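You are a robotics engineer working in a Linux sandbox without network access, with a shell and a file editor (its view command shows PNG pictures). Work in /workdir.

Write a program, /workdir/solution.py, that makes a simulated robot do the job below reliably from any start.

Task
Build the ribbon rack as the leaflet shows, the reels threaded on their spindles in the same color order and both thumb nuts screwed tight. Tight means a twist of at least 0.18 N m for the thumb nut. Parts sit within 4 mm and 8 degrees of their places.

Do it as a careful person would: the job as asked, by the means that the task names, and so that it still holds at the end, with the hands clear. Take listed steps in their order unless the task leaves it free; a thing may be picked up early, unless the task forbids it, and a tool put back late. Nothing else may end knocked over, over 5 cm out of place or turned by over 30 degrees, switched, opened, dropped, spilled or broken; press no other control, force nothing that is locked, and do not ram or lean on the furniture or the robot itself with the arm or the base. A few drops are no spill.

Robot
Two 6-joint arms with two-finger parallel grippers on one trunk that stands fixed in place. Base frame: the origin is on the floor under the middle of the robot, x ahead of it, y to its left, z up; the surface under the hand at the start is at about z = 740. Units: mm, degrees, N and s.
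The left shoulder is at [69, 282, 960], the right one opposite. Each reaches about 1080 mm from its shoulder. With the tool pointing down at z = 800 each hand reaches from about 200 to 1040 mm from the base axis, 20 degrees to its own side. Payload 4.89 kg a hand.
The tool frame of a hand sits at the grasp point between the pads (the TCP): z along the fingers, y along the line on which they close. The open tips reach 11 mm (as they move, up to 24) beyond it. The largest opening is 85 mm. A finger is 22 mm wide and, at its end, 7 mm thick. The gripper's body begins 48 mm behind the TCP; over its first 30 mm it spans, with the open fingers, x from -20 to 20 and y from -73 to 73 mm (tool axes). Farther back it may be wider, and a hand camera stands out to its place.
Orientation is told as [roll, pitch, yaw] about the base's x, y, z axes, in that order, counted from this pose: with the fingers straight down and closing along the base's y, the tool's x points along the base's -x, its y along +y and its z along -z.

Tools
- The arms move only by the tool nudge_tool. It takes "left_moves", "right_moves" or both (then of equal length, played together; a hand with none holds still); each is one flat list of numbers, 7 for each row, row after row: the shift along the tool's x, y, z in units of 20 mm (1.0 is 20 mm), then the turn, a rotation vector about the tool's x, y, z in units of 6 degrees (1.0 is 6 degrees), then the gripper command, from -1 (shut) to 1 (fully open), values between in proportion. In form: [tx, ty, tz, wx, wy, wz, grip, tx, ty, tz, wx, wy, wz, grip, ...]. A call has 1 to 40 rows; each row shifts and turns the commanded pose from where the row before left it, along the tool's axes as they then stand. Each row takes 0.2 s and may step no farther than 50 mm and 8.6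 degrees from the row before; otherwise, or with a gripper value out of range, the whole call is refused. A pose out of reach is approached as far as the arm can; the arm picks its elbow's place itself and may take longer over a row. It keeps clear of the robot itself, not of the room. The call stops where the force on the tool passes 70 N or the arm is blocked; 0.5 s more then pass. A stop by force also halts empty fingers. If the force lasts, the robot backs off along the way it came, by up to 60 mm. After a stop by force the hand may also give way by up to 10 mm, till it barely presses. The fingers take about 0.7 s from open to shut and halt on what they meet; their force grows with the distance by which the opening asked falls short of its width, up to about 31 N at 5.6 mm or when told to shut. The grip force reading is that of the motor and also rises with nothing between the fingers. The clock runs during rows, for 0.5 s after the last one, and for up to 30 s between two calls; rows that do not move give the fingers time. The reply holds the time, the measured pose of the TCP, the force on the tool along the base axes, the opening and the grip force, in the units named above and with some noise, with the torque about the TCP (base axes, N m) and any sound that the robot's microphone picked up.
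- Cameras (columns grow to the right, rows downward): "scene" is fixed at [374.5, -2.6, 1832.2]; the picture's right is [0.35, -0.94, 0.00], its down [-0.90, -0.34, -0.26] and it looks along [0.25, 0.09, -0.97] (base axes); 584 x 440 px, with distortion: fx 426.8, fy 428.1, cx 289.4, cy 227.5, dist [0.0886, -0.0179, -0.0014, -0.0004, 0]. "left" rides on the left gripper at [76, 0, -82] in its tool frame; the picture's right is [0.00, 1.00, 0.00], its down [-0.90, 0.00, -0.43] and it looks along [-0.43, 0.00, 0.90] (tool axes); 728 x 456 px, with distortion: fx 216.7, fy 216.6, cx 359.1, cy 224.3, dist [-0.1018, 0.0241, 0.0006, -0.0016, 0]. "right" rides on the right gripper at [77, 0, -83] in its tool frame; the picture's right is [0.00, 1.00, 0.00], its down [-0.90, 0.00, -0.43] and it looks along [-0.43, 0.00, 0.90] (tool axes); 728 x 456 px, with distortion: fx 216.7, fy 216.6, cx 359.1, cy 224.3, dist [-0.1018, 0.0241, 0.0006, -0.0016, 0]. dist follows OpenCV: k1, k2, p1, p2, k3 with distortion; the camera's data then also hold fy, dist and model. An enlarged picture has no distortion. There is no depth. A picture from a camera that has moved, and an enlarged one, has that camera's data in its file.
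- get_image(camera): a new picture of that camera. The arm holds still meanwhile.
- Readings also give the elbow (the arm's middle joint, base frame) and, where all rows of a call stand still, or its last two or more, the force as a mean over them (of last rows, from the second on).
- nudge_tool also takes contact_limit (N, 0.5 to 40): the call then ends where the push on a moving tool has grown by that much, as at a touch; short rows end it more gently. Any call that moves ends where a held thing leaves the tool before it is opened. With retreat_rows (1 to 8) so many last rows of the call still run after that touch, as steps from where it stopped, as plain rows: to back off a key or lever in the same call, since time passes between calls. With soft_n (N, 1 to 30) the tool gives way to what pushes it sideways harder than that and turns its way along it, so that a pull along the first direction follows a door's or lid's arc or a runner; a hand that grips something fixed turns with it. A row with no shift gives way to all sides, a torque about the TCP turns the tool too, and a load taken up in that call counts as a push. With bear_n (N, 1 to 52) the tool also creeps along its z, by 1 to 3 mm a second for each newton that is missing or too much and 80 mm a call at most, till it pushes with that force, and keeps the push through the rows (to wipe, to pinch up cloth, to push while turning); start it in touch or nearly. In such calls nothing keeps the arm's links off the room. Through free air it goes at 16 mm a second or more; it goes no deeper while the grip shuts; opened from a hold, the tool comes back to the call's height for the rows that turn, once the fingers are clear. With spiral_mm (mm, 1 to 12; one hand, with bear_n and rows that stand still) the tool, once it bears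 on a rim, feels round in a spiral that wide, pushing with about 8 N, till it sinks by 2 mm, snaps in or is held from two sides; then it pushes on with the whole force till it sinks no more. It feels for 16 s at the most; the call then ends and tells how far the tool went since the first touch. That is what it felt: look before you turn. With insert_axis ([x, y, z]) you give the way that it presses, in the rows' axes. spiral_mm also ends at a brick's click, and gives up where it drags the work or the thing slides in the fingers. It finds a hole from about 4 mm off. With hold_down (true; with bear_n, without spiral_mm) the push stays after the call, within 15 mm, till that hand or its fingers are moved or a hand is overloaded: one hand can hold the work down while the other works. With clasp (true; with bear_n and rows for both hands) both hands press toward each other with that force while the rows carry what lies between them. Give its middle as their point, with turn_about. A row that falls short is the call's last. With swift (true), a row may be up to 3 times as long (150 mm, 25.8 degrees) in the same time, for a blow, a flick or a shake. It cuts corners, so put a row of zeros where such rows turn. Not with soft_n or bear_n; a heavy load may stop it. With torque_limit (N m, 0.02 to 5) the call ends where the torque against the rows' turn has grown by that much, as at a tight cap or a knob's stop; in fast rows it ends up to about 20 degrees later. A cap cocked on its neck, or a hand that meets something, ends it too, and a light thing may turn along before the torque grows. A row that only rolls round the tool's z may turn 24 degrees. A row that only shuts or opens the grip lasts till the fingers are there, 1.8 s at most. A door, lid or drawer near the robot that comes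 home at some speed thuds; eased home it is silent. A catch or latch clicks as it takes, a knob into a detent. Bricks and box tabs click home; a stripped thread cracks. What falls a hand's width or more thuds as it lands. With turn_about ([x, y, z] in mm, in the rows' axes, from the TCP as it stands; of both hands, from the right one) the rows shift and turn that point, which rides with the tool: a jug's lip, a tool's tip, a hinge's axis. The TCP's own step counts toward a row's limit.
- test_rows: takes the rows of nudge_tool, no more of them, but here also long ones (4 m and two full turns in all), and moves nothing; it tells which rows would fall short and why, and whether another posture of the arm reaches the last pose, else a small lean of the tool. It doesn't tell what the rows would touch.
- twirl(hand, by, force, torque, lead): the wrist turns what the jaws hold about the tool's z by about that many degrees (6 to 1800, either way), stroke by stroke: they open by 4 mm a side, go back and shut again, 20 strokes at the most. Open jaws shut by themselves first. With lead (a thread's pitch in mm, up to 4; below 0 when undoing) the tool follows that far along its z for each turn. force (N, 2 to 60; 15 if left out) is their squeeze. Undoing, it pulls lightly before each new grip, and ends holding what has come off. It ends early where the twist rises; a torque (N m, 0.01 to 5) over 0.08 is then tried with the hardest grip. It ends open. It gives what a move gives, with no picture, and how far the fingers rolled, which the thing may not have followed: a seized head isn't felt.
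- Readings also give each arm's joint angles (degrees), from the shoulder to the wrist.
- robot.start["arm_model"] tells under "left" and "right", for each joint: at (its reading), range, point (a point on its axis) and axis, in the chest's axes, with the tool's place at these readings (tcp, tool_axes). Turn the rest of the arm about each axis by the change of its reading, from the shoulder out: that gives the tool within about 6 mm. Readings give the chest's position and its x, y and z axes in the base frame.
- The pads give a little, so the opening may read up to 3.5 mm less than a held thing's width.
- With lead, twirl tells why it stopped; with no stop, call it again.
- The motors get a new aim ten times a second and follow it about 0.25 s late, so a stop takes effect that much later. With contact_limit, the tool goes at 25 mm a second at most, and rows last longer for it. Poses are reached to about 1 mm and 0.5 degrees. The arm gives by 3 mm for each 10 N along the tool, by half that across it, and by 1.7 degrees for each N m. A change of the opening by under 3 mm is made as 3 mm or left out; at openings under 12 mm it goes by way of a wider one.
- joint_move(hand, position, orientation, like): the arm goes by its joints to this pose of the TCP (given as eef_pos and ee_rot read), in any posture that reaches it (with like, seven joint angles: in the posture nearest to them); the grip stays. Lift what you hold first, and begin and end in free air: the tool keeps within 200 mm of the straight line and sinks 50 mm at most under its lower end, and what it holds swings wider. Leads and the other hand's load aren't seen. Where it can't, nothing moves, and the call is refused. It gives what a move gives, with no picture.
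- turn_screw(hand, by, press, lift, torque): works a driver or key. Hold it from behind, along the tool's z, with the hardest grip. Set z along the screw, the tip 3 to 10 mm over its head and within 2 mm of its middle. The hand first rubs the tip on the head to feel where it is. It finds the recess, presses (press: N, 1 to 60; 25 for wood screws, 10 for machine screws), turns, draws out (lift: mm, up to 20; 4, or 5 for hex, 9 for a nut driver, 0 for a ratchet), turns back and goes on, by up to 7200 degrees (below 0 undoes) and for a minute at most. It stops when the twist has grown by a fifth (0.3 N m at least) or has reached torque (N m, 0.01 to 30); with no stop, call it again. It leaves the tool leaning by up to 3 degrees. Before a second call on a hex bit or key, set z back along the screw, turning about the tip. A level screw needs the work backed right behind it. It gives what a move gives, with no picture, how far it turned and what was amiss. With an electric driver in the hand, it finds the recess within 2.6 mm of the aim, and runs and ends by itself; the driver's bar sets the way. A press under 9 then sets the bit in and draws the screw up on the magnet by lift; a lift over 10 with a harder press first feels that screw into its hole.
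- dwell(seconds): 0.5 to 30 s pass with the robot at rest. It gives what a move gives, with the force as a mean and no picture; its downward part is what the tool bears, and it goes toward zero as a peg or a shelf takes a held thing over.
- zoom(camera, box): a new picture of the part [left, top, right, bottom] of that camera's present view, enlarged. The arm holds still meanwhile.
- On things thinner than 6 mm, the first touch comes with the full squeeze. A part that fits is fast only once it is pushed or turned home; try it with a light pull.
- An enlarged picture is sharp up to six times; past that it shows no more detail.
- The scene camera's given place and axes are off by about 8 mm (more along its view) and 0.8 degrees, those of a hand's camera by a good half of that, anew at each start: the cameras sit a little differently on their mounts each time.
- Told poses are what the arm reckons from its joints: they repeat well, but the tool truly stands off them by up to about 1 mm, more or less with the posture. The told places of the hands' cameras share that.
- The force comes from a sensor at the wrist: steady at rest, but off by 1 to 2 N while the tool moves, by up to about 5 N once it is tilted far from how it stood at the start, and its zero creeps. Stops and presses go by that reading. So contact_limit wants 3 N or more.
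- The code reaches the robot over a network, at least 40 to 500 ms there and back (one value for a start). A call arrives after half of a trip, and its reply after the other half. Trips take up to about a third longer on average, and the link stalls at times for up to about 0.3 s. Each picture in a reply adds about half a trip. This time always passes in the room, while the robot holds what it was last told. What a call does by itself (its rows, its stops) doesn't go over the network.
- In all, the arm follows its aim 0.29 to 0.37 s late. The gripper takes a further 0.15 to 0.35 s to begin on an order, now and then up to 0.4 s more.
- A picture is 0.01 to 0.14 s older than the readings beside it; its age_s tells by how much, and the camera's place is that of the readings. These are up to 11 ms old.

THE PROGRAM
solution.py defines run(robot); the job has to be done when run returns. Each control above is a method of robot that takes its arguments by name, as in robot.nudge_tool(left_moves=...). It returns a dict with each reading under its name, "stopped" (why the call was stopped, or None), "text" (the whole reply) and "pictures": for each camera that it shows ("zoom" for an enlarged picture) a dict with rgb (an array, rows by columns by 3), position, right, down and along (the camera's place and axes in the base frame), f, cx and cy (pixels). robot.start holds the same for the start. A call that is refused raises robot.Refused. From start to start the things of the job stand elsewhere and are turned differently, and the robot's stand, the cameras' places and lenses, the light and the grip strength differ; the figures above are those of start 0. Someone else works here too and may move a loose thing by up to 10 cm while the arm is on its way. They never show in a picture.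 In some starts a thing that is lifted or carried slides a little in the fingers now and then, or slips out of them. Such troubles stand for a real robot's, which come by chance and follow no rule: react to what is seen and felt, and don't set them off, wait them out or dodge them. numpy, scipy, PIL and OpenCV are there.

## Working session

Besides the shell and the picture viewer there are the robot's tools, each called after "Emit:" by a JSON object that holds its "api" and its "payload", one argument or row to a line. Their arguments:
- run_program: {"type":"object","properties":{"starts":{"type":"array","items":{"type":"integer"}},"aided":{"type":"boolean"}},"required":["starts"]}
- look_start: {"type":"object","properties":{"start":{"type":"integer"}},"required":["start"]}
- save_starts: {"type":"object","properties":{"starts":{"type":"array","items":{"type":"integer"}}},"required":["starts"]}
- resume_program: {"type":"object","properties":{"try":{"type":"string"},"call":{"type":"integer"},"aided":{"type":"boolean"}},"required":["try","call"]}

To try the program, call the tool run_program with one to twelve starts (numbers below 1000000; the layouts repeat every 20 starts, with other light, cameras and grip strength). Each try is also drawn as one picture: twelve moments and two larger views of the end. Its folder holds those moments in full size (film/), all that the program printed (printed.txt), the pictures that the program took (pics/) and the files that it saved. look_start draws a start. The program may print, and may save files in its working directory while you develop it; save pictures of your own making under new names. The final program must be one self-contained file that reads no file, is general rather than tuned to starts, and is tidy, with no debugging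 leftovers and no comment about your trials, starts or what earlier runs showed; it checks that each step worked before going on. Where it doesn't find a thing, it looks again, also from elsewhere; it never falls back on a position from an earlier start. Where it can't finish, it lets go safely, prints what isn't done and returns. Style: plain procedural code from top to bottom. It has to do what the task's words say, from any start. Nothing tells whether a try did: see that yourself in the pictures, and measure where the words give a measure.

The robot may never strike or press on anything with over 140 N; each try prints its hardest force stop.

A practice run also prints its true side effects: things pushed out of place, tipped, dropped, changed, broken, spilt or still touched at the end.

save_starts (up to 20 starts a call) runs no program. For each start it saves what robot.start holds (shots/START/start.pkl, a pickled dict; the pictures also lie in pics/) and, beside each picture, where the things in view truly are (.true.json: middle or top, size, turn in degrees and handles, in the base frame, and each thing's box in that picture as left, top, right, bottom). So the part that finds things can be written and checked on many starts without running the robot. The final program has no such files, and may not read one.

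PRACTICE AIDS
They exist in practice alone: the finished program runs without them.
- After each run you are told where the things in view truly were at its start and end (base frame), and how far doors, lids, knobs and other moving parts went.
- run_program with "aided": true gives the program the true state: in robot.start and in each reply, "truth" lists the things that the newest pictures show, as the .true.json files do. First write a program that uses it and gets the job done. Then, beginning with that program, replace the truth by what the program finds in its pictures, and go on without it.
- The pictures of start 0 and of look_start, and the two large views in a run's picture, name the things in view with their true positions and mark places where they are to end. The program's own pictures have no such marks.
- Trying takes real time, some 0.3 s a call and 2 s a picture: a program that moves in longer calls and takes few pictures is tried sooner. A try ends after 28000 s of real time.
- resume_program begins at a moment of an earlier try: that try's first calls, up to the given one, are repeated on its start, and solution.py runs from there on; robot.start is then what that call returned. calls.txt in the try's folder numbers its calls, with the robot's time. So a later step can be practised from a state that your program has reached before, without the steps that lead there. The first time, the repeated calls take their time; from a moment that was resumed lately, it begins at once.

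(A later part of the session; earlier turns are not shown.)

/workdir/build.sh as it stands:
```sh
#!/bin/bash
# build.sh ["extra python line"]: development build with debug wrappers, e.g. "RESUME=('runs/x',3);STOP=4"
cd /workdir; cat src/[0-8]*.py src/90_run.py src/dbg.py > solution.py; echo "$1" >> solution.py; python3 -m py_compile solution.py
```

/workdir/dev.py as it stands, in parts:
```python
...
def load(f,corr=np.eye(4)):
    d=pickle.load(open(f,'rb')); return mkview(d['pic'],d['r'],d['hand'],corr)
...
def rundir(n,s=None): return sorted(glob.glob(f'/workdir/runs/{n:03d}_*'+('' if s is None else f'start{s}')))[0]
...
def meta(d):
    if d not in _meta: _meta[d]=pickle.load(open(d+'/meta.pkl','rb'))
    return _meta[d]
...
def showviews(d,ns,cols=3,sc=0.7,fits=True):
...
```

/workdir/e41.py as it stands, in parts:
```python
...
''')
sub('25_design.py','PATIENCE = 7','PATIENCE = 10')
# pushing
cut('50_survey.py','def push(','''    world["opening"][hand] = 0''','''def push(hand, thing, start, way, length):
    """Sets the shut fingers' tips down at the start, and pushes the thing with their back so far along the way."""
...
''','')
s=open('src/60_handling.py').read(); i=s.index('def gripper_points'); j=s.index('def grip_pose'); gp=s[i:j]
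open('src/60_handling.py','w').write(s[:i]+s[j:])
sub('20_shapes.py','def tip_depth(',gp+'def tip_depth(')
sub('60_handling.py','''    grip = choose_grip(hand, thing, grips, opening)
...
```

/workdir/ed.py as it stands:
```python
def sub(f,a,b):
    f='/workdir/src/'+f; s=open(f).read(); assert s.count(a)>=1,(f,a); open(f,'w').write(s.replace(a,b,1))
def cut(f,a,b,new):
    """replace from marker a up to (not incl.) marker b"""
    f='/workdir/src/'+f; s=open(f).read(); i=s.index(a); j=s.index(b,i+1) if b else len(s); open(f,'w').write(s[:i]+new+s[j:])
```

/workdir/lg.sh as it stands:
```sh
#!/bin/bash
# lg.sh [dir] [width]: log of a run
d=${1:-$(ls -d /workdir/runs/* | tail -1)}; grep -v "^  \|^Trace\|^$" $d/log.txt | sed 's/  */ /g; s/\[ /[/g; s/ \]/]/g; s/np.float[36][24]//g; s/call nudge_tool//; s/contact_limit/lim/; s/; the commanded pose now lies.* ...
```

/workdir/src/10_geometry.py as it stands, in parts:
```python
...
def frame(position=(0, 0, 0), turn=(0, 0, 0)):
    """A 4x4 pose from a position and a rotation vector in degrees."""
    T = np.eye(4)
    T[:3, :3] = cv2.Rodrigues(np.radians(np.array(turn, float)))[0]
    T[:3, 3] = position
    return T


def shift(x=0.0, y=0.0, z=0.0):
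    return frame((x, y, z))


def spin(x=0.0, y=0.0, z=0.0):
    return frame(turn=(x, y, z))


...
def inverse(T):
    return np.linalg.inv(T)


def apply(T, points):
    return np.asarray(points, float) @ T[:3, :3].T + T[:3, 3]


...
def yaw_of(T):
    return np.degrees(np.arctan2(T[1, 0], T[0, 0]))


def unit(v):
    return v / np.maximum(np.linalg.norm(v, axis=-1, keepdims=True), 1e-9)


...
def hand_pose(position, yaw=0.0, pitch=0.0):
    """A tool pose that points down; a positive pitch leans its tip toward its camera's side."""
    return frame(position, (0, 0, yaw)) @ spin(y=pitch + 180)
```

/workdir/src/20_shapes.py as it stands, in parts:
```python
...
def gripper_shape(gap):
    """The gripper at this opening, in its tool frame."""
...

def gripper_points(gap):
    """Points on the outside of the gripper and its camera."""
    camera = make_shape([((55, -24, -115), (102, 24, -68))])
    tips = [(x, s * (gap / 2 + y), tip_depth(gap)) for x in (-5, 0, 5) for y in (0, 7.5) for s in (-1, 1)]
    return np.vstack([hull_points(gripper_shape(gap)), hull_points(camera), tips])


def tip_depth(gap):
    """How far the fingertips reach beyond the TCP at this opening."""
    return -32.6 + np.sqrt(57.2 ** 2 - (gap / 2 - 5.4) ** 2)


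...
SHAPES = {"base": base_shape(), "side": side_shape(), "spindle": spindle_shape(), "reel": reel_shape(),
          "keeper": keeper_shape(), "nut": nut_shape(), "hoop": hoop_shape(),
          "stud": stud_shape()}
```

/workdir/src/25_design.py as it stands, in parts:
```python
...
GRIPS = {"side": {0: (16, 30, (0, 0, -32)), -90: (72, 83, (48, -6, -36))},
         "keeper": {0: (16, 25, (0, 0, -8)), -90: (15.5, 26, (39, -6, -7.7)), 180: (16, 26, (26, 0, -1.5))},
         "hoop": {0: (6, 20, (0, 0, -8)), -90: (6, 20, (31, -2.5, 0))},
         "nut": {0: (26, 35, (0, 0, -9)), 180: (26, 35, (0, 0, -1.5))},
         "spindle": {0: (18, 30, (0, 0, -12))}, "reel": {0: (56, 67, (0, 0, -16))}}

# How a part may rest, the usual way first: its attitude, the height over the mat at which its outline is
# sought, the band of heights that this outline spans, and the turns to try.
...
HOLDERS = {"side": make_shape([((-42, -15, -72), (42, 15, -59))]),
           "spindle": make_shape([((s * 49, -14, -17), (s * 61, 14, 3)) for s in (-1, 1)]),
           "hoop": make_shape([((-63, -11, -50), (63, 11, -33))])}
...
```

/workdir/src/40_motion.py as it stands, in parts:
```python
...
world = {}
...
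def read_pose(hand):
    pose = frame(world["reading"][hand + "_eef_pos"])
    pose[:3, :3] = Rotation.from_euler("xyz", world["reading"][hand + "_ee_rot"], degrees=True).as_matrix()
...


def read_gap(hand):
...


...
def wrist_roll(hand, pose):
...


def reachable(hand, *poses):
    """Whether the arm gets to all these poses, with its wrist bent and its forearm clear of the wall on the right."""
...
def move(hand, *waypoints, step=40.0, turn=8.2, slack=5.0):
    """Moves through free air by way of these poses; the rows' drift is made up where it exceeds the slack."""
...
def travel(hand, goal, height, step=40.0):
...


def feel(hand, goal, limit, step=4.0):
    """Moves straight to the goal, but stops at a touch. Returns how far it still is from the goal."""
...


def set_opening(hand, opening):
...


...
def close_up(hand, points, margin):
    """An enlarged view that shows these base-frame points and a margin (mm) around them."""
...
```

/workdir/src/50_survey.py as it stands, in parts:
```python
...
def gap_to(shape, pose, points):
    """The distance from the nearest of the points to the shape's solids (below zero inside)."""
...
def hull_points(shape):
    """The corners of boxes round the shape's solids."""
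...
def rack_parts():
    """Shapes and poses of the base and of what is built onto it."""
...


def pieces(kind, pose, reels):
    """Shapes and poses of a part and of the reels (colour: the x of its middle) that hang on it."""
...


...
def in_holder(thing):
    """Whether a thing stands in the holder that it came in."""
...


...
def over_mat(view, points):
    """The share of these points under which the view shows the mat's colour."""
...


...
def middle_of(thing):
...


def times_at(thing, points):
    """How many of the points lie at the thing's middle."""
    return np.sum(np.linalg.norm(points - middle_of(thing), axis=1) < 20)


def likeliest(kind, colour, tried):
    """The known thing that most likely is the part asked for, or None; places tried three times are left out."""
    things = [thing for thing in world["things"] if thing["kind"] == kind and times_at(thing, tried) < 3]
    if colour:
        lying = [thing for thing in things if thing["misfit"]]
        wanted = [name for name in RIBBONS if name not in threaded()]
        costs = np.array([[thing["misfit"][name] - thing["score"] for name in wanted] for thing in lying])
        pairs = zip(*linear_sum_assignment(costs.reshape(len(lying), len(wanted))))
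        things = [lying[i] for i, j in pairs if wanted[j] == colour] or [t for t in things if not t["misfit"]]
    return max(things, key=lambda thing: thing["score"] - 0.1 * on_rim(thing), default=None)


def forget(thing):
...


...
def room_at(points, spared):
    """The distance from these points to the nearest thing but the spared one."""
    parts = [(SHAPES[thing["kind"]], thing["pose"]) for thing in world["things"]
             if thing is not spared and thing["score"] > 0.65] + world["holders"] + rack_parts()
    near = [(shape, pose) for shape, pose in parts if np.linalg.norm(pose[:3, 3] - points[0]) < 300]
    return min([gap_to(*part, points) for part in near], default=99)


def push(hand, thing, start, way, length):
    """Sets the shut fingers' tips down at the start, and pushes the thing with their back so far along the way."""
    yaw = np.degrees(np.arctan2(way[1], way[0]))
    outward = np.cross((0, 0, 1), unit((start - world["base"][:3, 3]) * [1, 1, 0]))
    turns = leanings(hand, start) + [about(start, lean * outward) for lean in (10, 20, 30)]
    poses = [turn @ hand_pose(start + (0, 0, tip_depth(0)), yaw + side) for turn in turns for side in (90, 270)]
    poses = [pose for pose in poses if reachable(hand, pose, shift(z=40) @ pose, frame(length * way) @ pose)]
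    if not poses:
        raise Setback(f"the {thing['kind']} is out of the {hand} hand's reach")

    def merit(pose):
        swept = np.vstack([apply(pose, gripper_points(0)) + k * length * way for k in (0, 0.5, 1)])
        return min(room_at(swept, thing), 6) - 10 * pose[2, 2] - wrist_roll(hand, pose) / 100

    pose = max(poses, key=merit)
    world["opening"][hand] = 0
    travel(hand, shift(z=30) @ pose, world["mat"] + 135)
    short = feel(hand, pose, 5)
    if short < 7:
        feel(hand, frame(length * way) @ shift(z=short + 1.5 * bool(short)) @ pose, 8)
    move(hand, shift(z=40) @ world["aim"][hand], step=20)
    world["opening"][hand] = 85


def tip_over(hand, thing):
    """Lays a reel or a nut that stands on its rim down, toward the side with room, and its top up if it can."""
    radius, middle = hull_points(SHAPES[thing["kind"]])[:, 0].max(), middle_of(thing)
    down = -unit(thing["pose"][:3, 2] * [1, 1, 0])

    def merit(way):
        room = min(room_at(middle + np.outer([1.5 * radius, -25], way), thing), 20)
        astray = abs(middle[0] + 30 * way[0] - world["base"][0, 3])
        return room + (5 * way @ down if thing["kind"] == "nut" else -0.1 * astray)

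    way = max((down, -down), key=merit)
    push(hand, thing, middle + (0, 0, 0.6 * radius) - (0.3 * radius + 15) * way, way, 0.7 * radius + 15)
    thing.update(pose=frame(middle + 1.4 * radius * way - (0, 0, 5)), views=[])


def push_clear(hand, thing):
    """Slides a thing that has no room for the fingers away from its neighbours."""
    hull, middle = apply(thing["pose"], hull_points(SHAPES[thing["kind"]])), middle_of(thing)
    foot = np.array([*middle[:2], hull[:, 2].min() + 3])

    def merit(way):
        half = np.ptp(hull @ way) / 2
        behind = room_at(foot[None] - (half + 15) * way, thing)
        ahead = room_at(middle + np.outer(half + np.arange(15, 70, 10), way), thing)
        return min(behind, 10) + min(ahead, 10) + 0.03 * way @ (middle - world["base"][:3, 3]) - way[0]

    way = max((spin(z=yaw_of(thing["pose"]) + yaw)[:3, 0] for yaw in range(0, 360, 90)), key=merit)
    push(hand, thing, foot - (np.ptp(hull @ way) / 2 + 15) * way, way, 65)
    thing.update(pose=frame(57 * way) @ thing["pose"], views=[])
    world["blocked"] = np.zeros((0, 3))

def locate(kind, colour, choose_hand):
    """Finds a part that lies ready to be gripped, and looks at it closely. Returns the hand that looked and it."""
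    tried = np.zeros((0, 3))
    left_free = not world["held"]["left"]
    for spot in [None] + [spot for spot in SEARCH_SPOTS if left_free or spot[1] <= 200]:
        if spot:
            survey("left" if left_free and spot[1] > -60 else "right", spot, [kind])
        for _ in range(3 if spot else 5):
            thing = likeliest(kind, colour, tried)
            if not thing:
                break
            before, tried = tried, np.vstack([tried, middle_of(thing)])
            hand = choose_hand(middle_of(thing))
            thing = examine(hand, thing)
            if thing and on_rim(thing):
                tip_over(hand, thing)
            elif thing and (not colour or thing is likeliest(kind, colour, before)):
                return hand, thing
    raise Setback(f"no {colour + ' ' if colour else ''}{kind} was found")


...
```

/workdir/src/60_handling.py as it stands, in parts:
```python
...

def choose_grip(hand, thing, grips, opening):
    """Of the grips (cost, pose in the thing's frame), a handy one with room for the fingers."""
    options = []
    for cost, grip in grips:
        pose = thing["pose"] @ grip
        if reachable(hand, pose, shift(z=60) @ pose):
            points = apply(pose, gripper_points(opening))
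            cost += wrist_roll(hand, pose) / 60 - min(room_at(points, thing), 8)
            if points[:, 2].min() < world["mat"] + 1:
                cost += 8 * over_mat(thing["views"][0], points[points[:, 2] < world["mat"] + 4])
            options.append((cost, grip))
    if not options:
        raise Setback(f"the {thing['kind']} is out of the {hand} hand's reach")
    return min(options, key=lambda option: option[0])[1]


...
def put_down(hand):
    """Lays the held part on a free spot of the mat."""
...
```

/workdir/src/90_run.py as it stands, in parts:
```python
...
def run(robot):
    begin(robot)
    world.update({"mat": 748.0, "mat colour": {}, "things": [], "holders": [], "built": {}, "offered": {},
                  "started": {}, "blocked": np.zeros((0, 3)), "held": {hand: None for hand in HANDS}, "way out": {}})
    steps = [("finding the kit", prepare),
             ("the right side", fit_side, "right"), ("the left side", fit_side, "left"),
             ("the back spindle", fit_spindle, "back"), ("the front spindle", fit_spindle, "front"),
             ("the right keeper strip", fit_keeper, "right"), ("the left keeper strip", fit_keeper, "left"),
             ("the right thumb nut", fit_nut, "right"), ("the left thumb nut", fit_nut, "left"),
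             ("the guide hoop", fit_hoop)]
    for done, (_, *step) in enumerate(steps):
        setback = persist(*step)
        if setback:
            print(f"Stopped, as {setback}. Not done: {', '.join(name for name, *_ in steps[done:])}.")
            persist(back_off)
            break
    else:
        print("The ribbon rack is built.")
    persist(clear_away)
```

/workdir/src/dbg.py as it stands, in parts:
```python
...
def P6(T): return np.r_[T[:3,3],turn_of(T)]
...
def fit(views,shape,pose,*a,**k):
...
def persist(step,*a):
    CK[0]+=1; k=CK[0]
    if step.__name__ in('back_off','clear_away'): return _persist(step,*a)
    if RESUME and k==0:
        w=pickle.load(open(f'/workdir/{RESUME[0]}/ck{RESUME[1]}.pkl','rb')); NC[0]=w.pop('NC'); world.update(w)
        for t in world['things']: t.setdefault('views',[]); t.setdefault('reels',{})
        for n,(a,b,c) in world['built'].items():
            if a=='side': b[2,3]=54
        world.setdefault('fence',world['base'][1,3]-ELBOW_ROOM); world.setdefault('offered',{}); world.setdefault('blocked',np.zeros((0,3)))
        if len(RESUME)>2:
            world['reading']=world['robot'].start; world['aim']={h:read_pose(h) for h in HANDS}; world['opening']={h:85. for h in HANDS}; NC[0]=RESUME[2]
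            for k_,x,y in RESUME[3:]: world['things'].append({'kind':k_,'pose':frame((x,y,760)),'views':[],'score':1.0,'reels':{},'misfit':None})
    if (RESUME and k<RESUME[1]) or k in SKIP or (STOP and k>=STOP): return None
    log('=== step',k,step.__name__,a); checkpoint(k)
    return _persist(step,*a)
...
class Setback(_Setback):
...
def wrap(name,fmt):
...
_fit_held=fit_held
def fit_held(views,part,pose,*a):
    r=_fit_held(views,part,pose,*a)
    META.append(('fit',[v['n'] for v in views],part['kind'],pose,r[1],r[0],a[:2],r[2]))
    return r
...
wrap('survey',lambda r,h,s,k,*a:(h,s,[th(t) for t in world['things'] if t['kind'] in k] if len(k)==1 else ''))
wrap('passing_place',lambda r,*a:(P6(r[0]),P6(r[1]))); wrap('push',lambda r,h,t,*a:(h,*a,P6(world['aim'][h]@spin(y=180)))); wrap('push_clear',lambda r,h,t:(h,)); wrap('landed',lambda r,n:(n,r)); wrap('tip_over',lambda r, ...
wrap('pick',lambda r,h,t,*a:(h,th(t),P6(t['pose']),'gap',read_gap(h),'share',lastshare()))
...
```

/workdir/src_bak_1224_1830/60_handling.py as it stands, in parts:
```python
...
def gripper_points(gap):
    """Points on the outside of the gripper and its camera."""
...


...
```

```bash
cd /workdir && ./lg.sh "" 200 | cut -c1-200; ./build.sh "RESUME=('runs/033_start207',6);STOP=7"
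```

```text
[509 1099s] === step 6 fit_keeper ('left',)
[509 1099s] landed left keeper False
[513 1106s] examine right keeper@895,-7,760 t0 1.00 -> ('keeper@899,-6,745 t175 0.88', 0.97, 'TE', '[0.6 -0.4 -0.]')
[517 1119s]  right {'lim': 6} [872.2, -6.7, 773.9] F [0.1, 0.7, -1.3] gap 25.9 | 
[519 1123s] pick right keeper@899,-6,745 t175 0.78 [898.89 -6.38 745.28 -179.77 -1.59 8.23] gap 16.0 share 0.98
[521 1123s] passing_place [615.25 -50.3 955.83 -87.75 -23.51 23.51] [-0. 0. 16.54 0. 180. 0.]
[526 1134s] measure_held right keeper [25.07 0.25 -29.12 179.09 0.01 -13.09] 0.97 TE [0.1 -0.1 0.7]
[526 1134s] line_up right err [-0.14 -0.17 0.76] [-0.41 -0.42 0.56]
[528 1141s]  left {'lim': 6} [607.2, -36.5, 956.2] F [1.6, 3.7, 0.0] gap 32.8 | 
[532 1151s] hand_over left
[534 1155s] find_base [735.37 -50.06 770.97 0. 0. 0.05] 0.87
[538 1161s] sight_part side [0.1 0.16 -0.35 -0.26 0. -0.07] 0.97 TE [0.9 -0. 1.1]
[541 1166s] measure_held left keeper [0.02 0. -16.39 -0.02 0.12 0.12] 0.95 TE [0.1 0.4 0.1]
[543 1169s] measure_held left keeper [0.33 -0.2 -16.37 -0.05 0.11 0.1] 0.92 TE [1.3 0.3 -0.6]
[543 1169s] line_up left err [0.4 0.15 0.51] [0.21 -0.19 0.12]
[544 1175s]  left {'lim': 5.0} [749.3, 19.0, 848.9] F [0.8, 1.2, 3.6] gap 16.0 | 
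[544 1175s] lower high -1.09
[550 1184s] sight_part keeper [0.22 -0.13 0.08 -0.21 0.29 0.03] 0.96 TE [0.1 -0. 1.]
[551 1189s] real time 496.22788667678833
```

Emit:
{"api": "resume_program", "payload": {
  "try": "runs/033_start207",
  "call": 477,
  "aided": true
}}

```text
start 207: the program ran to its end; ended at 1478 s after 162 calls; force stops 0; side effects: none; picture: runs/035_start207/film.png
truly, at the start (base frame, mm): rack base middle [735.0, -50.0, 759.0], turned -90.0 degrees; slotted side middle [775.0, 105.0, 793.0], turned -90.0 degrees; keeper strip middle [567.0, 347.0, 756.0], turned 161.0 degrees; slotted side middle [775.0, 165.0, 793.0], turned -90.0 degrees; keeper strip middle [647.0, 228.0, 756.0], turned 170.0 degrees; spindle middle [765.0, 286.0, 765.0], turned 90.0 degrees; ribbon reel middle [844.0, -325.0, 759.0], turned -81.0 degrees; ribbon reel middle [565.0, -235.0, 759.0], turned 123.0 degrees; ribbon reel middle [654.0, -381.0, 759.0], turned -90.0 degrees; ribbon reel middle [800.0, -230.0, 759.0], turned -90.0 degrees; spindle middle [765.0, 336.0, 765.0], turned 90.0 degrees; ribbon reel middle [565.0, -372.0, 759.0], turned -136.0 degrees; ribbon reel middle [787.0, -440.0, 759.0], turned -24.0 degrees; ribbon reel middle [700.0, -230.0, 759.0], turned -90.0 degrees; ribbon reel middle [730.0, -334.0, 759.0], turned -95.0 degrees; guide hoop middle [585.0, 135.0, 774.0], turned -90.0 degrees
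truly, at the end (base frame, mm): rack base middle [735.0, -50.0, 759.0], turned -90.0 degrees; slotted side middle [748.0, 19.0, 797.0], turned -90.0 degrees; keeper strip middle [748.0, -119.0, 825.0], turned 90.0 degrees; slotted side middle [749.0, -119.0, 797.0], turned -90.0 degrees; keeper strip middle [712.0, 72.0, 756.0], turned 106.0 degrees; spindle middle [785.0, -49.0, 805.0], turned 180.0 degrees; ribbon reel middle [712.0, -3.0, 803.0], turned -180.0 degrees; ribbon reel middle [713.0, -25.0, 803.0], turned 0.0 degrees; ribbon reel middle [712.0, -75.0, 803.0], turned 0.0 degrees; ribbon reel middle [713.0, -97.0, 803.0], turned 0.0 degrees; spindle middle [713.0, -50.0, 805.0], turned -180.0 degrees; ribbon reel middle [785.0, -2.0, 803.0], turned 180.0 degrees; ribbon reel middle [785.0, -24.0, 803.0], turned 180.0 degrees; ribbon reel middle [785.0, -74.0, 803.0], turned 0.0 degrees; ribbon reel middle [785.0, -97.0, 803.0], turned 0.0 degrees; guide hoop middle [585.0, 135.0, 774.0], turned -90.0 degrees
Stopped, as there was no room for the fingers round the keeper. Not done: the left keeper strip, the right thumb nut, the left thumb nut, the guide hoop.
```

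```bash
cd /workdir && ./lg.sh "" 200 | cut -c1-200
```

```text
[477 960s] === step 6 fit_keeper ('left',)
[477 960s] landed left keeper False
[481 966s] examine left keeper@713,64,756 t90 0.84 -> ('keeper@714,64,756 t90 0.94', 1.0, 'TE', '[0.1 -0.5 -0.1]')
[483 979s]  left {'lim': 5} [782.6, 96.2, 788.4] F [1.0, 0.6, 0.9] gap 0.0 | row 6: touch
[484 980s] push left [783.64 85.5 750.98] [-0.98 -0.2 0.] 65 [782.6 96.2 828.4 -23.42 -19.2 -77.01]
[484 980s] push_clear left
[484 980s] SETBACK there was no room for the fingers round the keeper
[487 986s] landed left keeper False
[492 992s] examine left keeper@658,53,756 t90 0.84 -> None
[496 1014s] examine left keeper@713,64,756 t90 0.87 -> ('keeper@714,64,756 t90 0.94', 0.99, 'TE', '[0.2 -0.4 0.3]')
[498 1028s]  left {'lim': 5} [783.4, 98.9, 788.4] F [0.7, 0.7, 0.9] gap 0.0 | row 6: touch
[499 1029s] push left [783.69 85.68 751.34] [-0.98 -0.2 0.] 65 [783.4 98.9 828.4 -26.78 -21.9 -76.37]
[499 1029s] push_clear left
[499 1029s] SETBACK there was no room for the fingers round the keeper
[502 1034s] landed left keeper False
[507 1040s] examine left keeper@658,53,756 t90 0.84 -> None
[511 1063s] examine left keeper@713,64,756 t90 0.87 -> ('keeper@714,64,756 t90 0.94', 0.99, 'TE', '[0.1 -0.4 0.1]')
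[513 1077s]  left {'lim': 5} [782.7, 96.6, 788.6] F [0.8, 0.8, 1.8] gap 0.0 | row 6: touch
[514 1079s] push left [783.62 85.52 751.13] [-0.98 -0.2 0.] 65 [782.7 96.6 828.6 -23.42 -19.2 -77.02]
[514 1079s] push_clear left
[514 1079s] SETBACK there was no room for the fingers round the keeper
[517 1084s] landed left keeper False
[522 1090s] examine left keeper@658,53,756 t90 0.84 -> None
[526 1112s] examine left keeper@713,64,756 t90 0.89 -> ('keeper@714,64,756 t90 0.94', 0.99, 'TE', '[0. -0.4 0.4]')
[528 1125s]  left {'lim': 5} [784.2, 96.7, 788.4] F [1.0, 0.7, 1.5] gap 0.0 | row 6: touch
[529 1127s] push left [783.55 85.88 751.31] [-0.98 -0.2 0.] 65 [784.2 96.7 828.4 -23.45 -19.14 -76.77]
[529 1127s] push_clear left
[529 1127s] SETBACK there was no room for the fingers round the keeper
[532 1132s] landed left keeper False
[537 1138s] examine left keeper@658,53,756 t90 0.84 -> None
[541 1159s] examine left keeper@713,64,756 t90 0.89 -> ('keeper@714,64,757 t90 0.94', 1.0, 'TE', '[0.1 -0.4 0.6]')
[543 1174s]  left {'lim': 5} [783.8, 98.9, 788.3] F [1.2, 1.0, 1.6] gap 0.0 | row 6: touch
[544 1176s] push left [783.6 85.75 751.65] [-0.98 -0.2 0.] 65 [783.8 98.9 828.3 -26.77 -21.9 -76.39]
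[544 1176s] push_clear left
[544 1176s] SETBACK there was no room for the fingers round the keeper
[547 1181s] landed left keeper False
[552 1187s] examine left keeper@658,53,757 t90 0.84 -> None
[556 1210s] examine left keeper@713,64,756 t90 0.89 -> ('keeper@713,64,756 t90 0.94', 0.99, 'TE', '[-0.2 -0.6 0.]')
[558 1223s]  left {'lim': 5} [783.2, 96.9, 788.4] F [1.3, 0.8, 1.6] gap 0.0 | row 6: touch
[559 1225s] push left [783.35 85.4 751.12] [-0.98 -0.2 0.] 65 [783.2 96.9 828.4 -23.42 -19.2 -77.]
[559 1225s] push_clear left
[559 1225s] SETBACK there was no room for the fingers round the keeper
[562 1230s] landed left keeper False
[567 1236s] examine left keeper@657,53,756 t90 0.84 -> None
[571 1258s] examine left keeper@713,64,756 t90 0.89 -> ('keeper@714,64,756 t90 0.94', 0.99, 'TE', '[0.1 -0.5 0.4]')
[573 1272s]  left {'lim': 5} [783.6, 98.4, 788.2] F [1.0, 0.9, 0.9] gap 0.0 | row 6: touch
[574 1274s] push left [783.66 85.7 751.43] [-0.98 -0.2 0.] 65 [783.6 98.4 828.2 -26.78 -21.89 -76.34]
[574 1274s] push_clear left
[574 1274s] SETBACK there was no room for the fingers round the keeper
[577 1279s] landed left keeper False
[582 1285s] examine left keeper@658,53,756 t90 0.84 -> None
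[586 1306s] examine left keeper@713,64,756 t90 0.89 -> ('keeper@714,64,756 t90 0.94', 0.99, 'TE', '[0.2 -0.3 0.2]')
[588 1319s]  left {'lim': 5} [782.5, 96.6, 788.3] F [2.0, 0.9, 1.3] gap 0.0 | row 6: touch
[589 1321s] push left [783.77 85.69 751.2] [-0.98 -0.2 0.] 65 [782.5 96.6 828.3 -23.42 -19.2 -77.01]
[589 1321s] push_clear left
[589 1321s] SETBACK there was no room for the fingers round the keeper
[592 1326s] landed left keeper False
[597 1332s] examine left keeper@658,53,756 t90 0.84 -> None
[601 1355s] examine left keeper@713,64,756 t90 0.90 -> ('keeper@714,64,756 t90 0.93', 0.99, 'TE', '[0.1 -0.4 0.5]')
[603 1368s]  left {'lim': 5} [784.3, 99.1, 788.2] F [1.7, 0.6, 1.5] gap 0.0 | row 6: touch
[604 1370s] push left [783.58 85.8 751.49] [-0.98 -0.2 0.] 65 [784.3 99.1 828.2 -26.78 -21.89 -76.33]
[604 1370s] push_clear left
[604 1370s] SETBACK there was no room for the fingers round the keeper
[607 1375s] landed left keeper False
[612 1381s] examine left keeper@658,53,756 t90 0.83 -> None
[616 1403s] examine left keeper@714,64,756 t90 0.87 -> ('keeper@714,64,756 t90 0.93', 0.99, 'TE', '[0. -0.3 0.2]')
[618 1416s]  left {'lim': 5} [783.2, 97.0, 788.3] F [1.5, 0.7, 1.7] gap 0.0 | row 6: touch
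[619 1418s] push left [783.56 85.76 751.28] [-0.98 -0.2 0.] 65 [783.2 97. 828.3 -23.44 -19.17 -76.89]
[619 1418s] push_clear left
[619 1418s] SETBACK there was no room for the fingers round the keeper
[622 1423s] landed left keeper False
[627 1429s] examine left keeper@658,53,756 t90 0.83 -> None
[631 1451s] examine left keeper@713,64,756 t90 0.89 -> ('keeper@714,64,756 t90 0.94', 1.0, 'TE', '[0.3 -0.5 0.2]')
[633 1465s]  left {'lim': 5} [784.5, 98.6, 788.3] F [1.5, 1.2, 1.9] gap 0.0 | row 6: touch
[634 1467s] push left [783.82 85.44 751.25] [-0.98 -0.2 0.] 65 [784.5 98.6 828.3 -26.76 -21.93 -76.49]
[634 1467s] push_clear left
[634 1467s] SETBACK there was no room for the fingers round the keeper
[639 1478s] real time 756.3874206542969
```

```bash
cd /workdir && cat > e42.py <<'EOF'
from ed import *
cut('50_survey.py','def push(','def locate(','''def tip_over(hand, thing):
    """Lays a reel or a nut that stands on its rim down, toward the side with room, and its top up if it can."""
    radius, middle = hull_points(SHAPES[thing["kind"]])[:, 0].max(), middle_of(thing)
    down = -unit(thing["pose"][:3, 2] * [1, 1, 0])

    def merit(way):
        room = min(room_at(middle + np.outer([1.5 * radius, -25], way), thing), 20)
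        astray = abs(middle[0] + 30 * way[0] - world["base"][0, 3])
        return room + (5 * way @ down if thing["kind"] == "nut" else -0.1 * astray)

    way, tip = max((down, -down), key=merit), middle + (0, 0, 0.6 * radius)
    before, after = frame(-(0.3 * radius + 15) * way), frame(0.4 * radius * way)
    poses = [leaning @ hand_pose(tip + (0, 0, tip_depth(0)), yaw_of(thing["pose"]) + yaw)
             for leaning in leanings(hand, tip) for yaw in (0, 180)]
    poses = [pose for pose in poses if reachable(hand, shift(z=40) @ pose)]
    if not poses:
        raise Setback(f"the {thing['kind']} is out of the {hand} hand's reach")
    pose = min(poses, key=lambda pose: wrist_roll(hand, pose) / 60 + 20 * pose[2, 2]
               - min(room_at(apply(before @ pose, gripper_points(0)), thing), 5))
    world["opening"][hand] = 0
    travel(hand, shift(z=25) @ before @ pose, world["mat"] + 135)
    if not feel(hand, before @ pose, 5):
        feel(hand, after @ pose, 8)
    move(hand, shift(z=40) @ world["aim"][hand], step=20)
    world["opening"][hand] = 85
    thing.update(pose=frame(middle + 1.4 * radius * way - (0, 0, 5)), views=[])


''')
cut('50_survey.py','def times_at(','def likeliest(','')
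sub('50_survey.py','''    things = [thing for thing in world["things"] if thing["kind"] == kind and times_at(thing, tried) < 3]''',
'''    things = [thing for thing in world["things"] if thing["kind"] == kind
              and np.sum(np.linalg.norm(tried - middle_of(thing), axis=1) < 20) < 3]''')
cut('60_handling.py','def choose_grip(','def fit_held(','''def spare_grips(kind, roll):
    """Grips (cost, pose) anywhere along a part and at any lean, good enough to move it to a free spot."""
    width, _, (_, y, z) = GRIPS[kind][roll]
    leans = min(24, 500 / (width + 8)) * np.linspace(-1, 1, 5)
    yaws = (0, 180) if kind in SPARE_SPOTS else range(0, 360, 30)
    return [((abs(x) + abs(pitch) + 2 * abs(lean)) / 20, frame((x, y, z), (roll, 0, 0))
             @ hand_pose((0, 0, 0), yaw, pitch) @ spin(x=lean) @ shift(z=-tip_depth(width)))
            for x, yaw, pitch, lean in product(SPARE_SPOTS.get(kind, [0]), yaws, (-20, 0, 20), leans)]


def fingertips(pose, opening):
    return apply(pose, [(0, side * (opening / 2 + 4), tip_depth(opening)) for side in (-1, 1)])


def choose_grip(hand, thing, grips, opening):
    """Of the grips (cost, pose in the thing's frame) a handy one, and the room that the fingers have in it."""
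    options = []
    for cost, grip in grips:
        pose = thing["pose"] @ grip
        if reachable(hand, pose, shift(z=60) @ pose):
            points = apply(pose, gripper_points(opening))
            blocked = sum(np.linalg.norm(fingertips(pose, opening) - tip, axis=1).min() < 12 for tip in world["blocked"])
            room = min(room_at(points, thing), 8) - 3 * blocked
            if points[:, 2].min() < world["mat"] + 1:
                cost += 8 * over_mat(thing["views"][0], points[points[:, 2] < world["mat"] + 4])
            options.append((cost + wrist_roll(hand, pose) / 60 - room - 2 * min(room, 0), grip, room))
    if not options:
        raise Setback(f"the {thing['kind']} is out of the {hand} hand's reach")
    return min(options, key=lambda option: option[0])[1:]


def grasp(hand, thing, roll, grip, leeway=0.0):
    """Shuts the fingers on a thing and checks that they hold it; a round thing gets its x along the pads."""
    width, opening, _ = GRIPS[thing["kind"]][roll]
    set_opening(hand, 0)
    if not max(width - 4.5 - leeway, 1.5) < read_gap(hand) < width + 2.5 + leeway:
        set_opening(hand, opening)
        raise Setback(f"the fingers missed the {thing['kind']}")
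    if not SHAPES[thing["kind"]]["free"][5]:
        grip = spin(z=-yaw_of(grip @ spin(y=180))) @ grip
    world["held"][hand] = dict(thing, roll=roll, grip=inverse(grip), gap=read_gap(hand), setbacks=0)


def pick(hand, thing, grips, roll=0):
    """Takes a thing that has been examined, and lifts it; one that is hemmed in is only moved to a free spot."""
    kind, shape = thing["kind"], SHAPES[thing["kind"]]
    width, opening, spot = GRIPS[kind][roll]
    thing["score"] -= 0.1
    grip, room = choose_grip(hand, thing, grips, opening)
    hemmed_in = room < -3 and not in_holder(thing)
    if hemmed_in:
        grip, _ = choose_grip(hand, thing, spare_grips(kind, roll), opening)
    up = (thing["pose"] @ spin(x=roll))[:3, 2]
    hull = apply(thing["pose"], hull_points(shape))
    depth = (hull @ up).max() - apply(thing["pose"], spot) @ up
    world["opening"][hand] = min(opening + 20 * (room > 3), 85)
    travel(hand, frame((depth + 24) * up) @ thing["pose"] @ grip, world["mat"] + 135)
    near = close_up(hand, hull, 6)
    blockers = rack_parts() + world["holders"] + pieces(kind, thing["pose"], thing["reels"])[1:]
    pose, _ = fit(thing["views"] + [near], shape, thing["pose"], thing["spread"], 4, blockers)
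    if fit([near], shape, pose, (0.7, 0.7, 0.3, 0, 0, 0), 2, blockers)[1] < 0.5:
        raise Setback(f"the {kind} is no longer where it was")
    floor = min(world["mat"], apply(pose, hull_points(shape))[:, 2].min())
    sunk = floor + 0.8 - apply(pose @ grip, gripper_points(width))[:, 2].min()
    grip = inverse(pose) @ shift(z=max(sunk, 0)) @ pose @ grip
    goal = world["aim"][hand] @ inverse(near["tool"]) @ pose @ grip
    world["opening"][hand] = opening
    move(hand, frame((depth + 8) * up) @ goal)
    short = feel(hand, goal, 6)
    if short > max(0.3 * depth, 2.5):
        world["blocked"] += list(fingertips(goal, opening))
        raise Setback(f"the fingers met something on the way to the {kind}")
    if short:
        move(hand, shift(z=1.2) @ world["aim"][hand])
    grasp(hand, dict(thing, pose=pose), roll, inverse(pose) @ read_pose(hand), 8 * hemmed_in)
    forget(thing)
    world["blocked"] = []
    if in_holder(thing):
        world["holders"].append((HOLDERS[kind], pose))
    move(hand, shift(z=30) @ world["aim"][hand], step=12)
    if hemmed_in:
        put_down(hand)
        raise Setback(f"the {kind} was hemmed in")


''')
sub('25_design.py','''# How a part may rest,''','''# Where else along a long part the fingers can hold it.
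SPARE_SPOTS = {"side": (-48, -20, 20, 48), "keeper": range(-48, 49, 16), "hoop": range(-30, 31, 15),
               "spindle": (-45, -27, 0, 27, 45)}

# How a part may rest,''')
sub('90_run.py','"blocked": np.zeros((0, 3))','"blocked": []')
sub('dbg.py',"world.setdefault('blocked',np.zeros((0,3)))","world['blocked']=[]")
sub('dbg.py',"wrap('push',lambda r,h,t,*a:(h,*a,P6(world['aim'][h]@spin(y=180)))); wrap('push_clear',lambda r,h,t:(h,)); ","wrap('choose_grip',lambda r,h,t,g,o:(len(g),P6(r[0]@spin(y=180)),'room',round(r[1],1))); ")
EOF
python3 e42.py && awk 'length>120{print FILENAME": "FNR": "length}' src/[0-9]*.py; ./build.sh "RESUME=('runs/033_start207',6);STOP=7;MAXSET=4"
```

```text
src/60_handling.py: 37: 121
```

Emit:
{"api": "resume_program", "payload": {
  "try": "runs/033_start207",
  "call": 477,
  "aided": true
}}

```text
start 207: the program ran to its end; ended at 1079 s after 52 calls; force stops 0; side effects: ribbon board is still touched; picture: runs/036_start207/film.png
truly, at the start (base frame, mm): rack base middle [735.0, -50.0, 759.0], turned -90.0 degrees; slotted side middle [775.0, 105.0, 793.0], turned -90.0 degrees; keeper strip middle [567.0, 347.0, 756.0], turned 161.0 degrees; slotted side middle [775.0, 165.0, 793.0], turned -90.0 degrees; keeper strip middle [647.0, 228.0, 756.0], turned 170.0 degrees; spindle middle [765.0, 286.0, 765.0], turned 90.0 degrees; ribbon reel middle [844.0, -325.0, 759.0], turned -81.0 degrees; ribbon reel middle [565.0, -235.0, 759.0], turned 123.0 degrees; ribbon reel middle [654.0, -381.0, 759.0], turned -90.0 degrees; ribbon reel middle [800.0, -230.0, 759.0], turned -90.0 degrees; spindle middle [765.0, 336.0, 765.0], turned 90.0 degrees; ribbon reel middle [565.0, -372.0, 759.0], turned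 -136.0 degrees; ribbon reel middle [787.0, -440.0, 759.0], turned -24.0 degrees; ribbon reel middle [700.0, -230.0, 759.0], turned -90.0 degrees; ribbon reel middle [730.0, -334.0, 759.0], turned -95.0 degrees; guide hoop middle [585.0, 135.0, 774.0], turned -90.0 degrees
truly, at the end (base frame, mm): rack base middle [736.0, -56.0, 759.0], turned -89.0 degrees; slotted side middle [748.0, 12.0, 798.0], turned -89.0 degrees; keeper strip middle [750.0, -125.0, 825.0], turned 90.0 degrees; slotted side middle [750.0, -124.0, 797.0], turned -89.0 degrees; keeper strip middle [712.0, 72.0, 756.0], turned 106.0 degrees; spindle middle [786.0, -56.0, 805.0], turned -179.0 degrees; ribbon reel middle [713.0, -11.0, 804.0], turned -180.0 degrees; ribbon reel middle [714.0, -33.0, 804.0], turned 0.0 degrees; ribbon reel middle [713.0, -83.0, 804.0], turned 0.0 degrees; ribbon reel middle [714.0, -105.0, 803.0], turned 0.0 degrees; spindle middle [713.0, -58.0, 805.0], turned -180.0 degrees; ribbon reel middle [786.0, -9.0, 804.0], turned -180.0 degrees; ribbon reel middle [786.0, -31.0, 804.0], turned -178.0 degrees; ribbon reel middle [786.0, -81.0, 804.0], turned 1.0 degrees; ribbon reel middle [786.0, -103.0, 804.0], turned 1.0 degrees; guide hoop middle [585.0, 135.0, 774.0], turned -90.0 degrees
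limit')
                                    ^^^^^^^^^^^^^^^^^^^^^^^^^^^^^^^
RuntimeError: dev limit
```

```bash
cd /workdir && ./lg.sh "" 200 | cut -c1-200
```

```text
[477 960s] === step 6 fit_keeper ('left',)
[477 960s] landed left keeper False
[481 966s] examine left keeper@713,64,756 t90 0.84 -> ('keeper@714,64,756 t90 0.94', 0.99, 'TE', '[0.1 -0.5 -0.]')
[481 966s] choose_grip 28 [-39. 18.55 -7.7 -90. -0. 0.] room -3.2
[481 966s] choose_grip 210 [-0. 18.55 -7.7 -90. -0. 0.] room -1.8
[485 980s]  left {'lim': 6} [712.8, 71.9, 789.1] F [0.6, 1.6, 1.3] gap 24.8 | row 5: touch
[485 980s] SETBACK the fingers met something on the way to the keeper
[488 985s] landed left keeper False
[492 990s] examine left keeper@714,64,756 t90 0.84 -> ('keeper@714,64,756 t90 0.93', 0.99, 'TE', '[-0. -0.3 0.3]')
[492 990s] choose_grip 28 [-39. 18.55 -7.7 -90. -0. 0.] room -3.5
[492 990s] choose_grip 210 [16. 18.55 -7.7 -90. -0. 0.] room -1.5
[496 1005s]  left {'lim': 6} [728.3, 75.0, 786.2] F [1.1, 1.3, -0.1] gap 25.6 | row 5: touch
[496 1005s] SETBACK the fingers met something on the way to the keeper
[499 1010s] landed left keeper False
[503 1015s] examine left keeper@714,64,756 t90 0.83 -> ('keeper@714,64,756 t90 0.93', 0.99, 'TE', '[0. -0.3 0.4]')
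[503 1015s] choose_grip 28 [-39. 18.55 -7.7 -90. -0. 0.] room -3.6
[503 1015s] choose_grip 210 [-16. 18.55 -7.7 -90. -0. 0.] room -1.6
[507 1029s]  left {'lim': 6} [697.6, 69.7, 794.2] F [2.1, 3.4, -0.8] gap 25.6 | row 4: touch
[507 1029s] SETBACK the fingers met something on the way to the keeper
[510 1034s] landed left keeper False
[514 1040s] examine left keeper@714,64,756 t90 0.83 -> ('keeper@713,64,756 t90 0.94', 0.98, 'TE', '[-0.1 -0.3 0.3]')
[514 1040s] choose_grip 28 [-39. 18.55 -7.7 -90. -0. 0.] room -3.6
[514 1040s] choose_grip 210 [48. 16.88 -16.61 -111.28 -0. 0.] room -0.2
[518 1054s]  left {'lim': 6} [757.0, 89.8, 790.6] F [0.9, 1.1, 0.3] gap 26.4 | row 5: touch
[518 1054s] SETBACK the fingers met something on the way to the keeper
[521 1059s] landed left keeper False
[525 1065s] examine left keeper@713,64,756 t90 0.84 -> ('keeper@714,64,756 t90 0.94', 0.99, 'TE', '[0.1 -0.3 0.3]')
[525 1065s] choose_grip 28 [-39. 18.55 -7.7 -90. -0. 0.] room -3.6
[525 1065s] choose_grip 210 [32. 16.88 -16.61 -111.28 -0. 0.] room -0.2
[529 1079s]  left {'lim': 6} [740.8, 86.7, 790.9] F [1.2, 0.6, 0.6] gap 26.4 | row 4: touch
[529 1079s] SETBACK the fingers met something on the way to the keeper
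[530 1079s] Traceback (most recent call last):
RuntimeError: dev limit
[530 1079s] real time 76.12821650505066
```

```bash
cd /workdir && python3 - <<'EOF'
exec(open('dev.py').read())
d=rundir(36); w=pickle.load(open(d+'/world.pkl','rb'))
print([np.r_[p[:3,3],yaw_of(p)] for s,p in w['holders']])
print([x[1] for x in meta(d) if x[0]=='view'])
showviews(d,[479,481,483,516],2,0.9)
EOF
```

```text
[array([774.94, 165.63, 820.04,   0.08]), array([709.83, 218.03, 827.81,   0.65]), array([774.92, 105.64, 820.03,   0.09]), array([764.87, 286.61, 765.06,   0.  ]), array([764.83, 336.62, 765.2 ,   0.07])]
[479, 481, 483, 490, 492, 494, 501, 503, 505, 512, 514, 516, 523, 525, 527]
```

View /workdir/v/m.png

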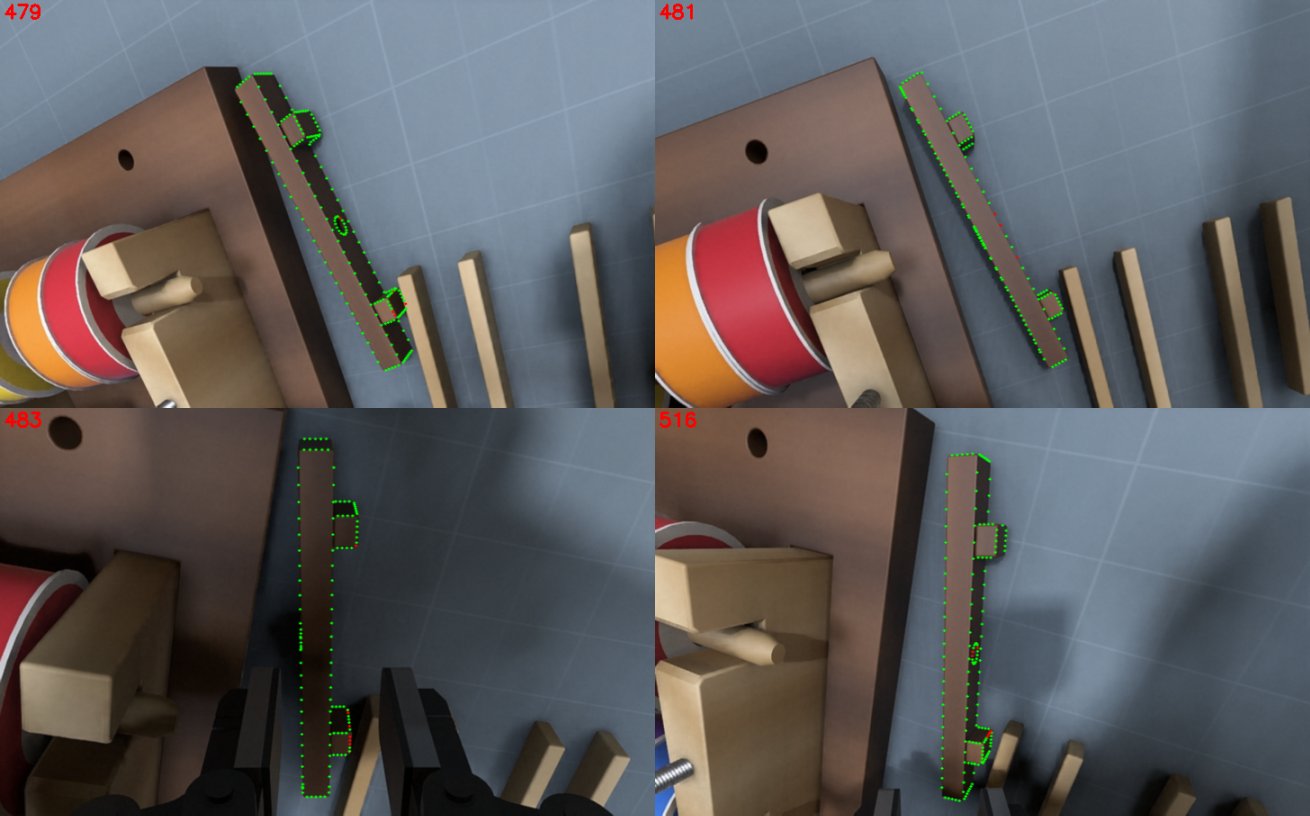

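```bash
cd /workdir && cat > e43.py <<'EOF'
from ed import *
cut('20_shapes.py','def gripper_points(','def tip_depth(','''def gripper_points(gap):
    """Points throughout the gripper and its camera."""
    camera = ((55, -24, -115), (102, 24, -68))
    points = [(x, s * (gap / 2 + y), tip_depth(gap)) for x in (-5, 0, 5) for y in (0, 7.5) for s in (-1, 1)]
    for box in gripper_shape(gap)["boxes"] + [camera]:
        points += product(*(np.linspace(low, high, min(int((high - low) / 8) + 2, 6)) for low, high in zip(*box)))
    return np.array(points)


''')
sub('60_handling.py','''    options = []
    for cost, grip in grips:
        pose = thing["pose"] @ grip
        if reachable(hand, pose, shift(z=60) @ pose):
            points = apply(pose, gripper_points(opening))
            blocked = sum(np.linalg.norm(fingertips(pose, opening) - tip, axis=1).min() < 12 for tip in world["blocked"])
''','''    options, gripper = [], gripper_points(opening)
    for cost, grip in grips:
        pose = thing["pose"] @ grip
        if reachable(hand, pose, shift(z=60) @ pose):
            points, tips = apply(pose, gripper), fingertips(pose, opening)
            blocked = sum(np.linalg.norm(tips - tip, axis=1).min() < 12 for tip in world["blocked"])
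''')
sub('50_survey.py','''    near = [(shape, pose) for shape, pose in parts if np.linalg.norm(pose[:3, 3] - points[0]) < 300]
    return min([gap_to(*part, points) for part in near], default=99)''','''    low = points[points[:, 2] < max(world["mat"] + 115, points[0, 2] + 1)]
    return min([gap_to(*part, low) for part in parts if np.linalg.norm(part[1][:3, 3] - low[0]) < 250], default=99)''')
sub('60_handling.py','''    if in_holder(thing):
        world["holders"].append''','''    if in_holder(thing) and len(world["holders"]) < 9:
        world["holders"].append''') if 0 else None
EOF
python3 e43.py && awk 'length>120{print FILENAME": "FNR": "length}' src/[0-9]*.py; ./build.sh "RESUME=('runs/033_start207',6);STOP=7;MAXSET=4"
```

```text
(no output)
```

Emit:
{"api": "resume_program", "payload": {
  "try": "runs/033_start207",
  "call": 477,
  "aided": true
}}

```text
start 207: the program ran to its end; ended at 1161 s after 101 calls; force stops 0; side effects: none; picture: runs/037_start207/film.png
truly, at the start (base frame, mm): rack base middle [735.0, -50.0, 759.0], turned -90.0 degrees; slotted side middle [775.0, 105.0, 793.0], turned -90.0 degrees; keeper strip middle [567.0, 347.0, 756.0], turned 161.0 degrees; slotted side middle [775.0, 165.0, 793.0], turned -90.0 degrees; keeper strip middle [647.0, 228.0, 756.0], turned 170.0 degrees; spindle middle [765.0, 286.0, 765.0], turned 90.0 degrees; ribbon reel middle [844.0, -325.0, 759.0], turned -81.0 degrees; ribbon reel middle [565.0, -235.0, 759.0], turned 123.0 degrees; ribbon reel middle [654.0, -381.0, 759.0], turned -90.0 degrees; ribbon reel middle [800.0, -230.0, 759.0], turned -90.0 degrees; spindle middle [765.0, 336.0, 765.0], turned 90.0 degrees; ribbon reel middle [565.0, -372.0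, 759.0], turned -136.0 degrees; ribbon reel middle [787.0, -440.0, 759.0], turned -24.0 degrees; ribbon reel middle [700.0, -230.0, 759.0], turned -90.0 degrees; ribbon reel middle [730.0, -334.0, 759.0], turned -95.0 degrees; guide hoop middle [585.0, 135.0, 774.0], turned -90.0 degrees
truly, at the end (base frame, mm): rack base middle [735.0, -53.0, 759.0], turned -90.0 degrees; slotted side middle [748.0, 17.0, 797.0], turned -90.0 degrees; keeper strip middle [749.0, -122.0, 825.0], turned 90.0 degrees; slotted side middle [749.0, -121.0, 797.0], turned -90.0 degrees; keeper strip middle [749.0, 17.0, 825.0], turned 90.0 degrees; spindle middle [785.0, -53.0, 805.0], turned 180.0 degrees; ribbon reel middle [712.0, -6.0, 803.0], turned -180.0 degrees; ribbon reel middle [713.0, -28.0, 803.0], turned 0.0 degrees; ribbon reel middle [713.0, -78.0, 803.0], turned 0.0 degrees; ribbon reel middle [713.0, -101.0, 803.0], turned 0.0 degrees; spindle middle [713.0, -53.0, 805.0], turned -180.0 degrees; ribbon reel middle [785.0, -6.0, 803.0], turned 180.0 degrees; ribbon reel middle [785.0, -28.0, 803.0], turned 180.0 degrees; ribbon reel middle [785.0, -78.0, 803.0], turned 0.0 degrees; ribbon reel middle [785.0, -101.0, 803.0], turned 0.0 degrees; guide hoop middle [585.0, 135.0, 774.0], turned -90.0 degrees
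The ribbon rack is built.
```

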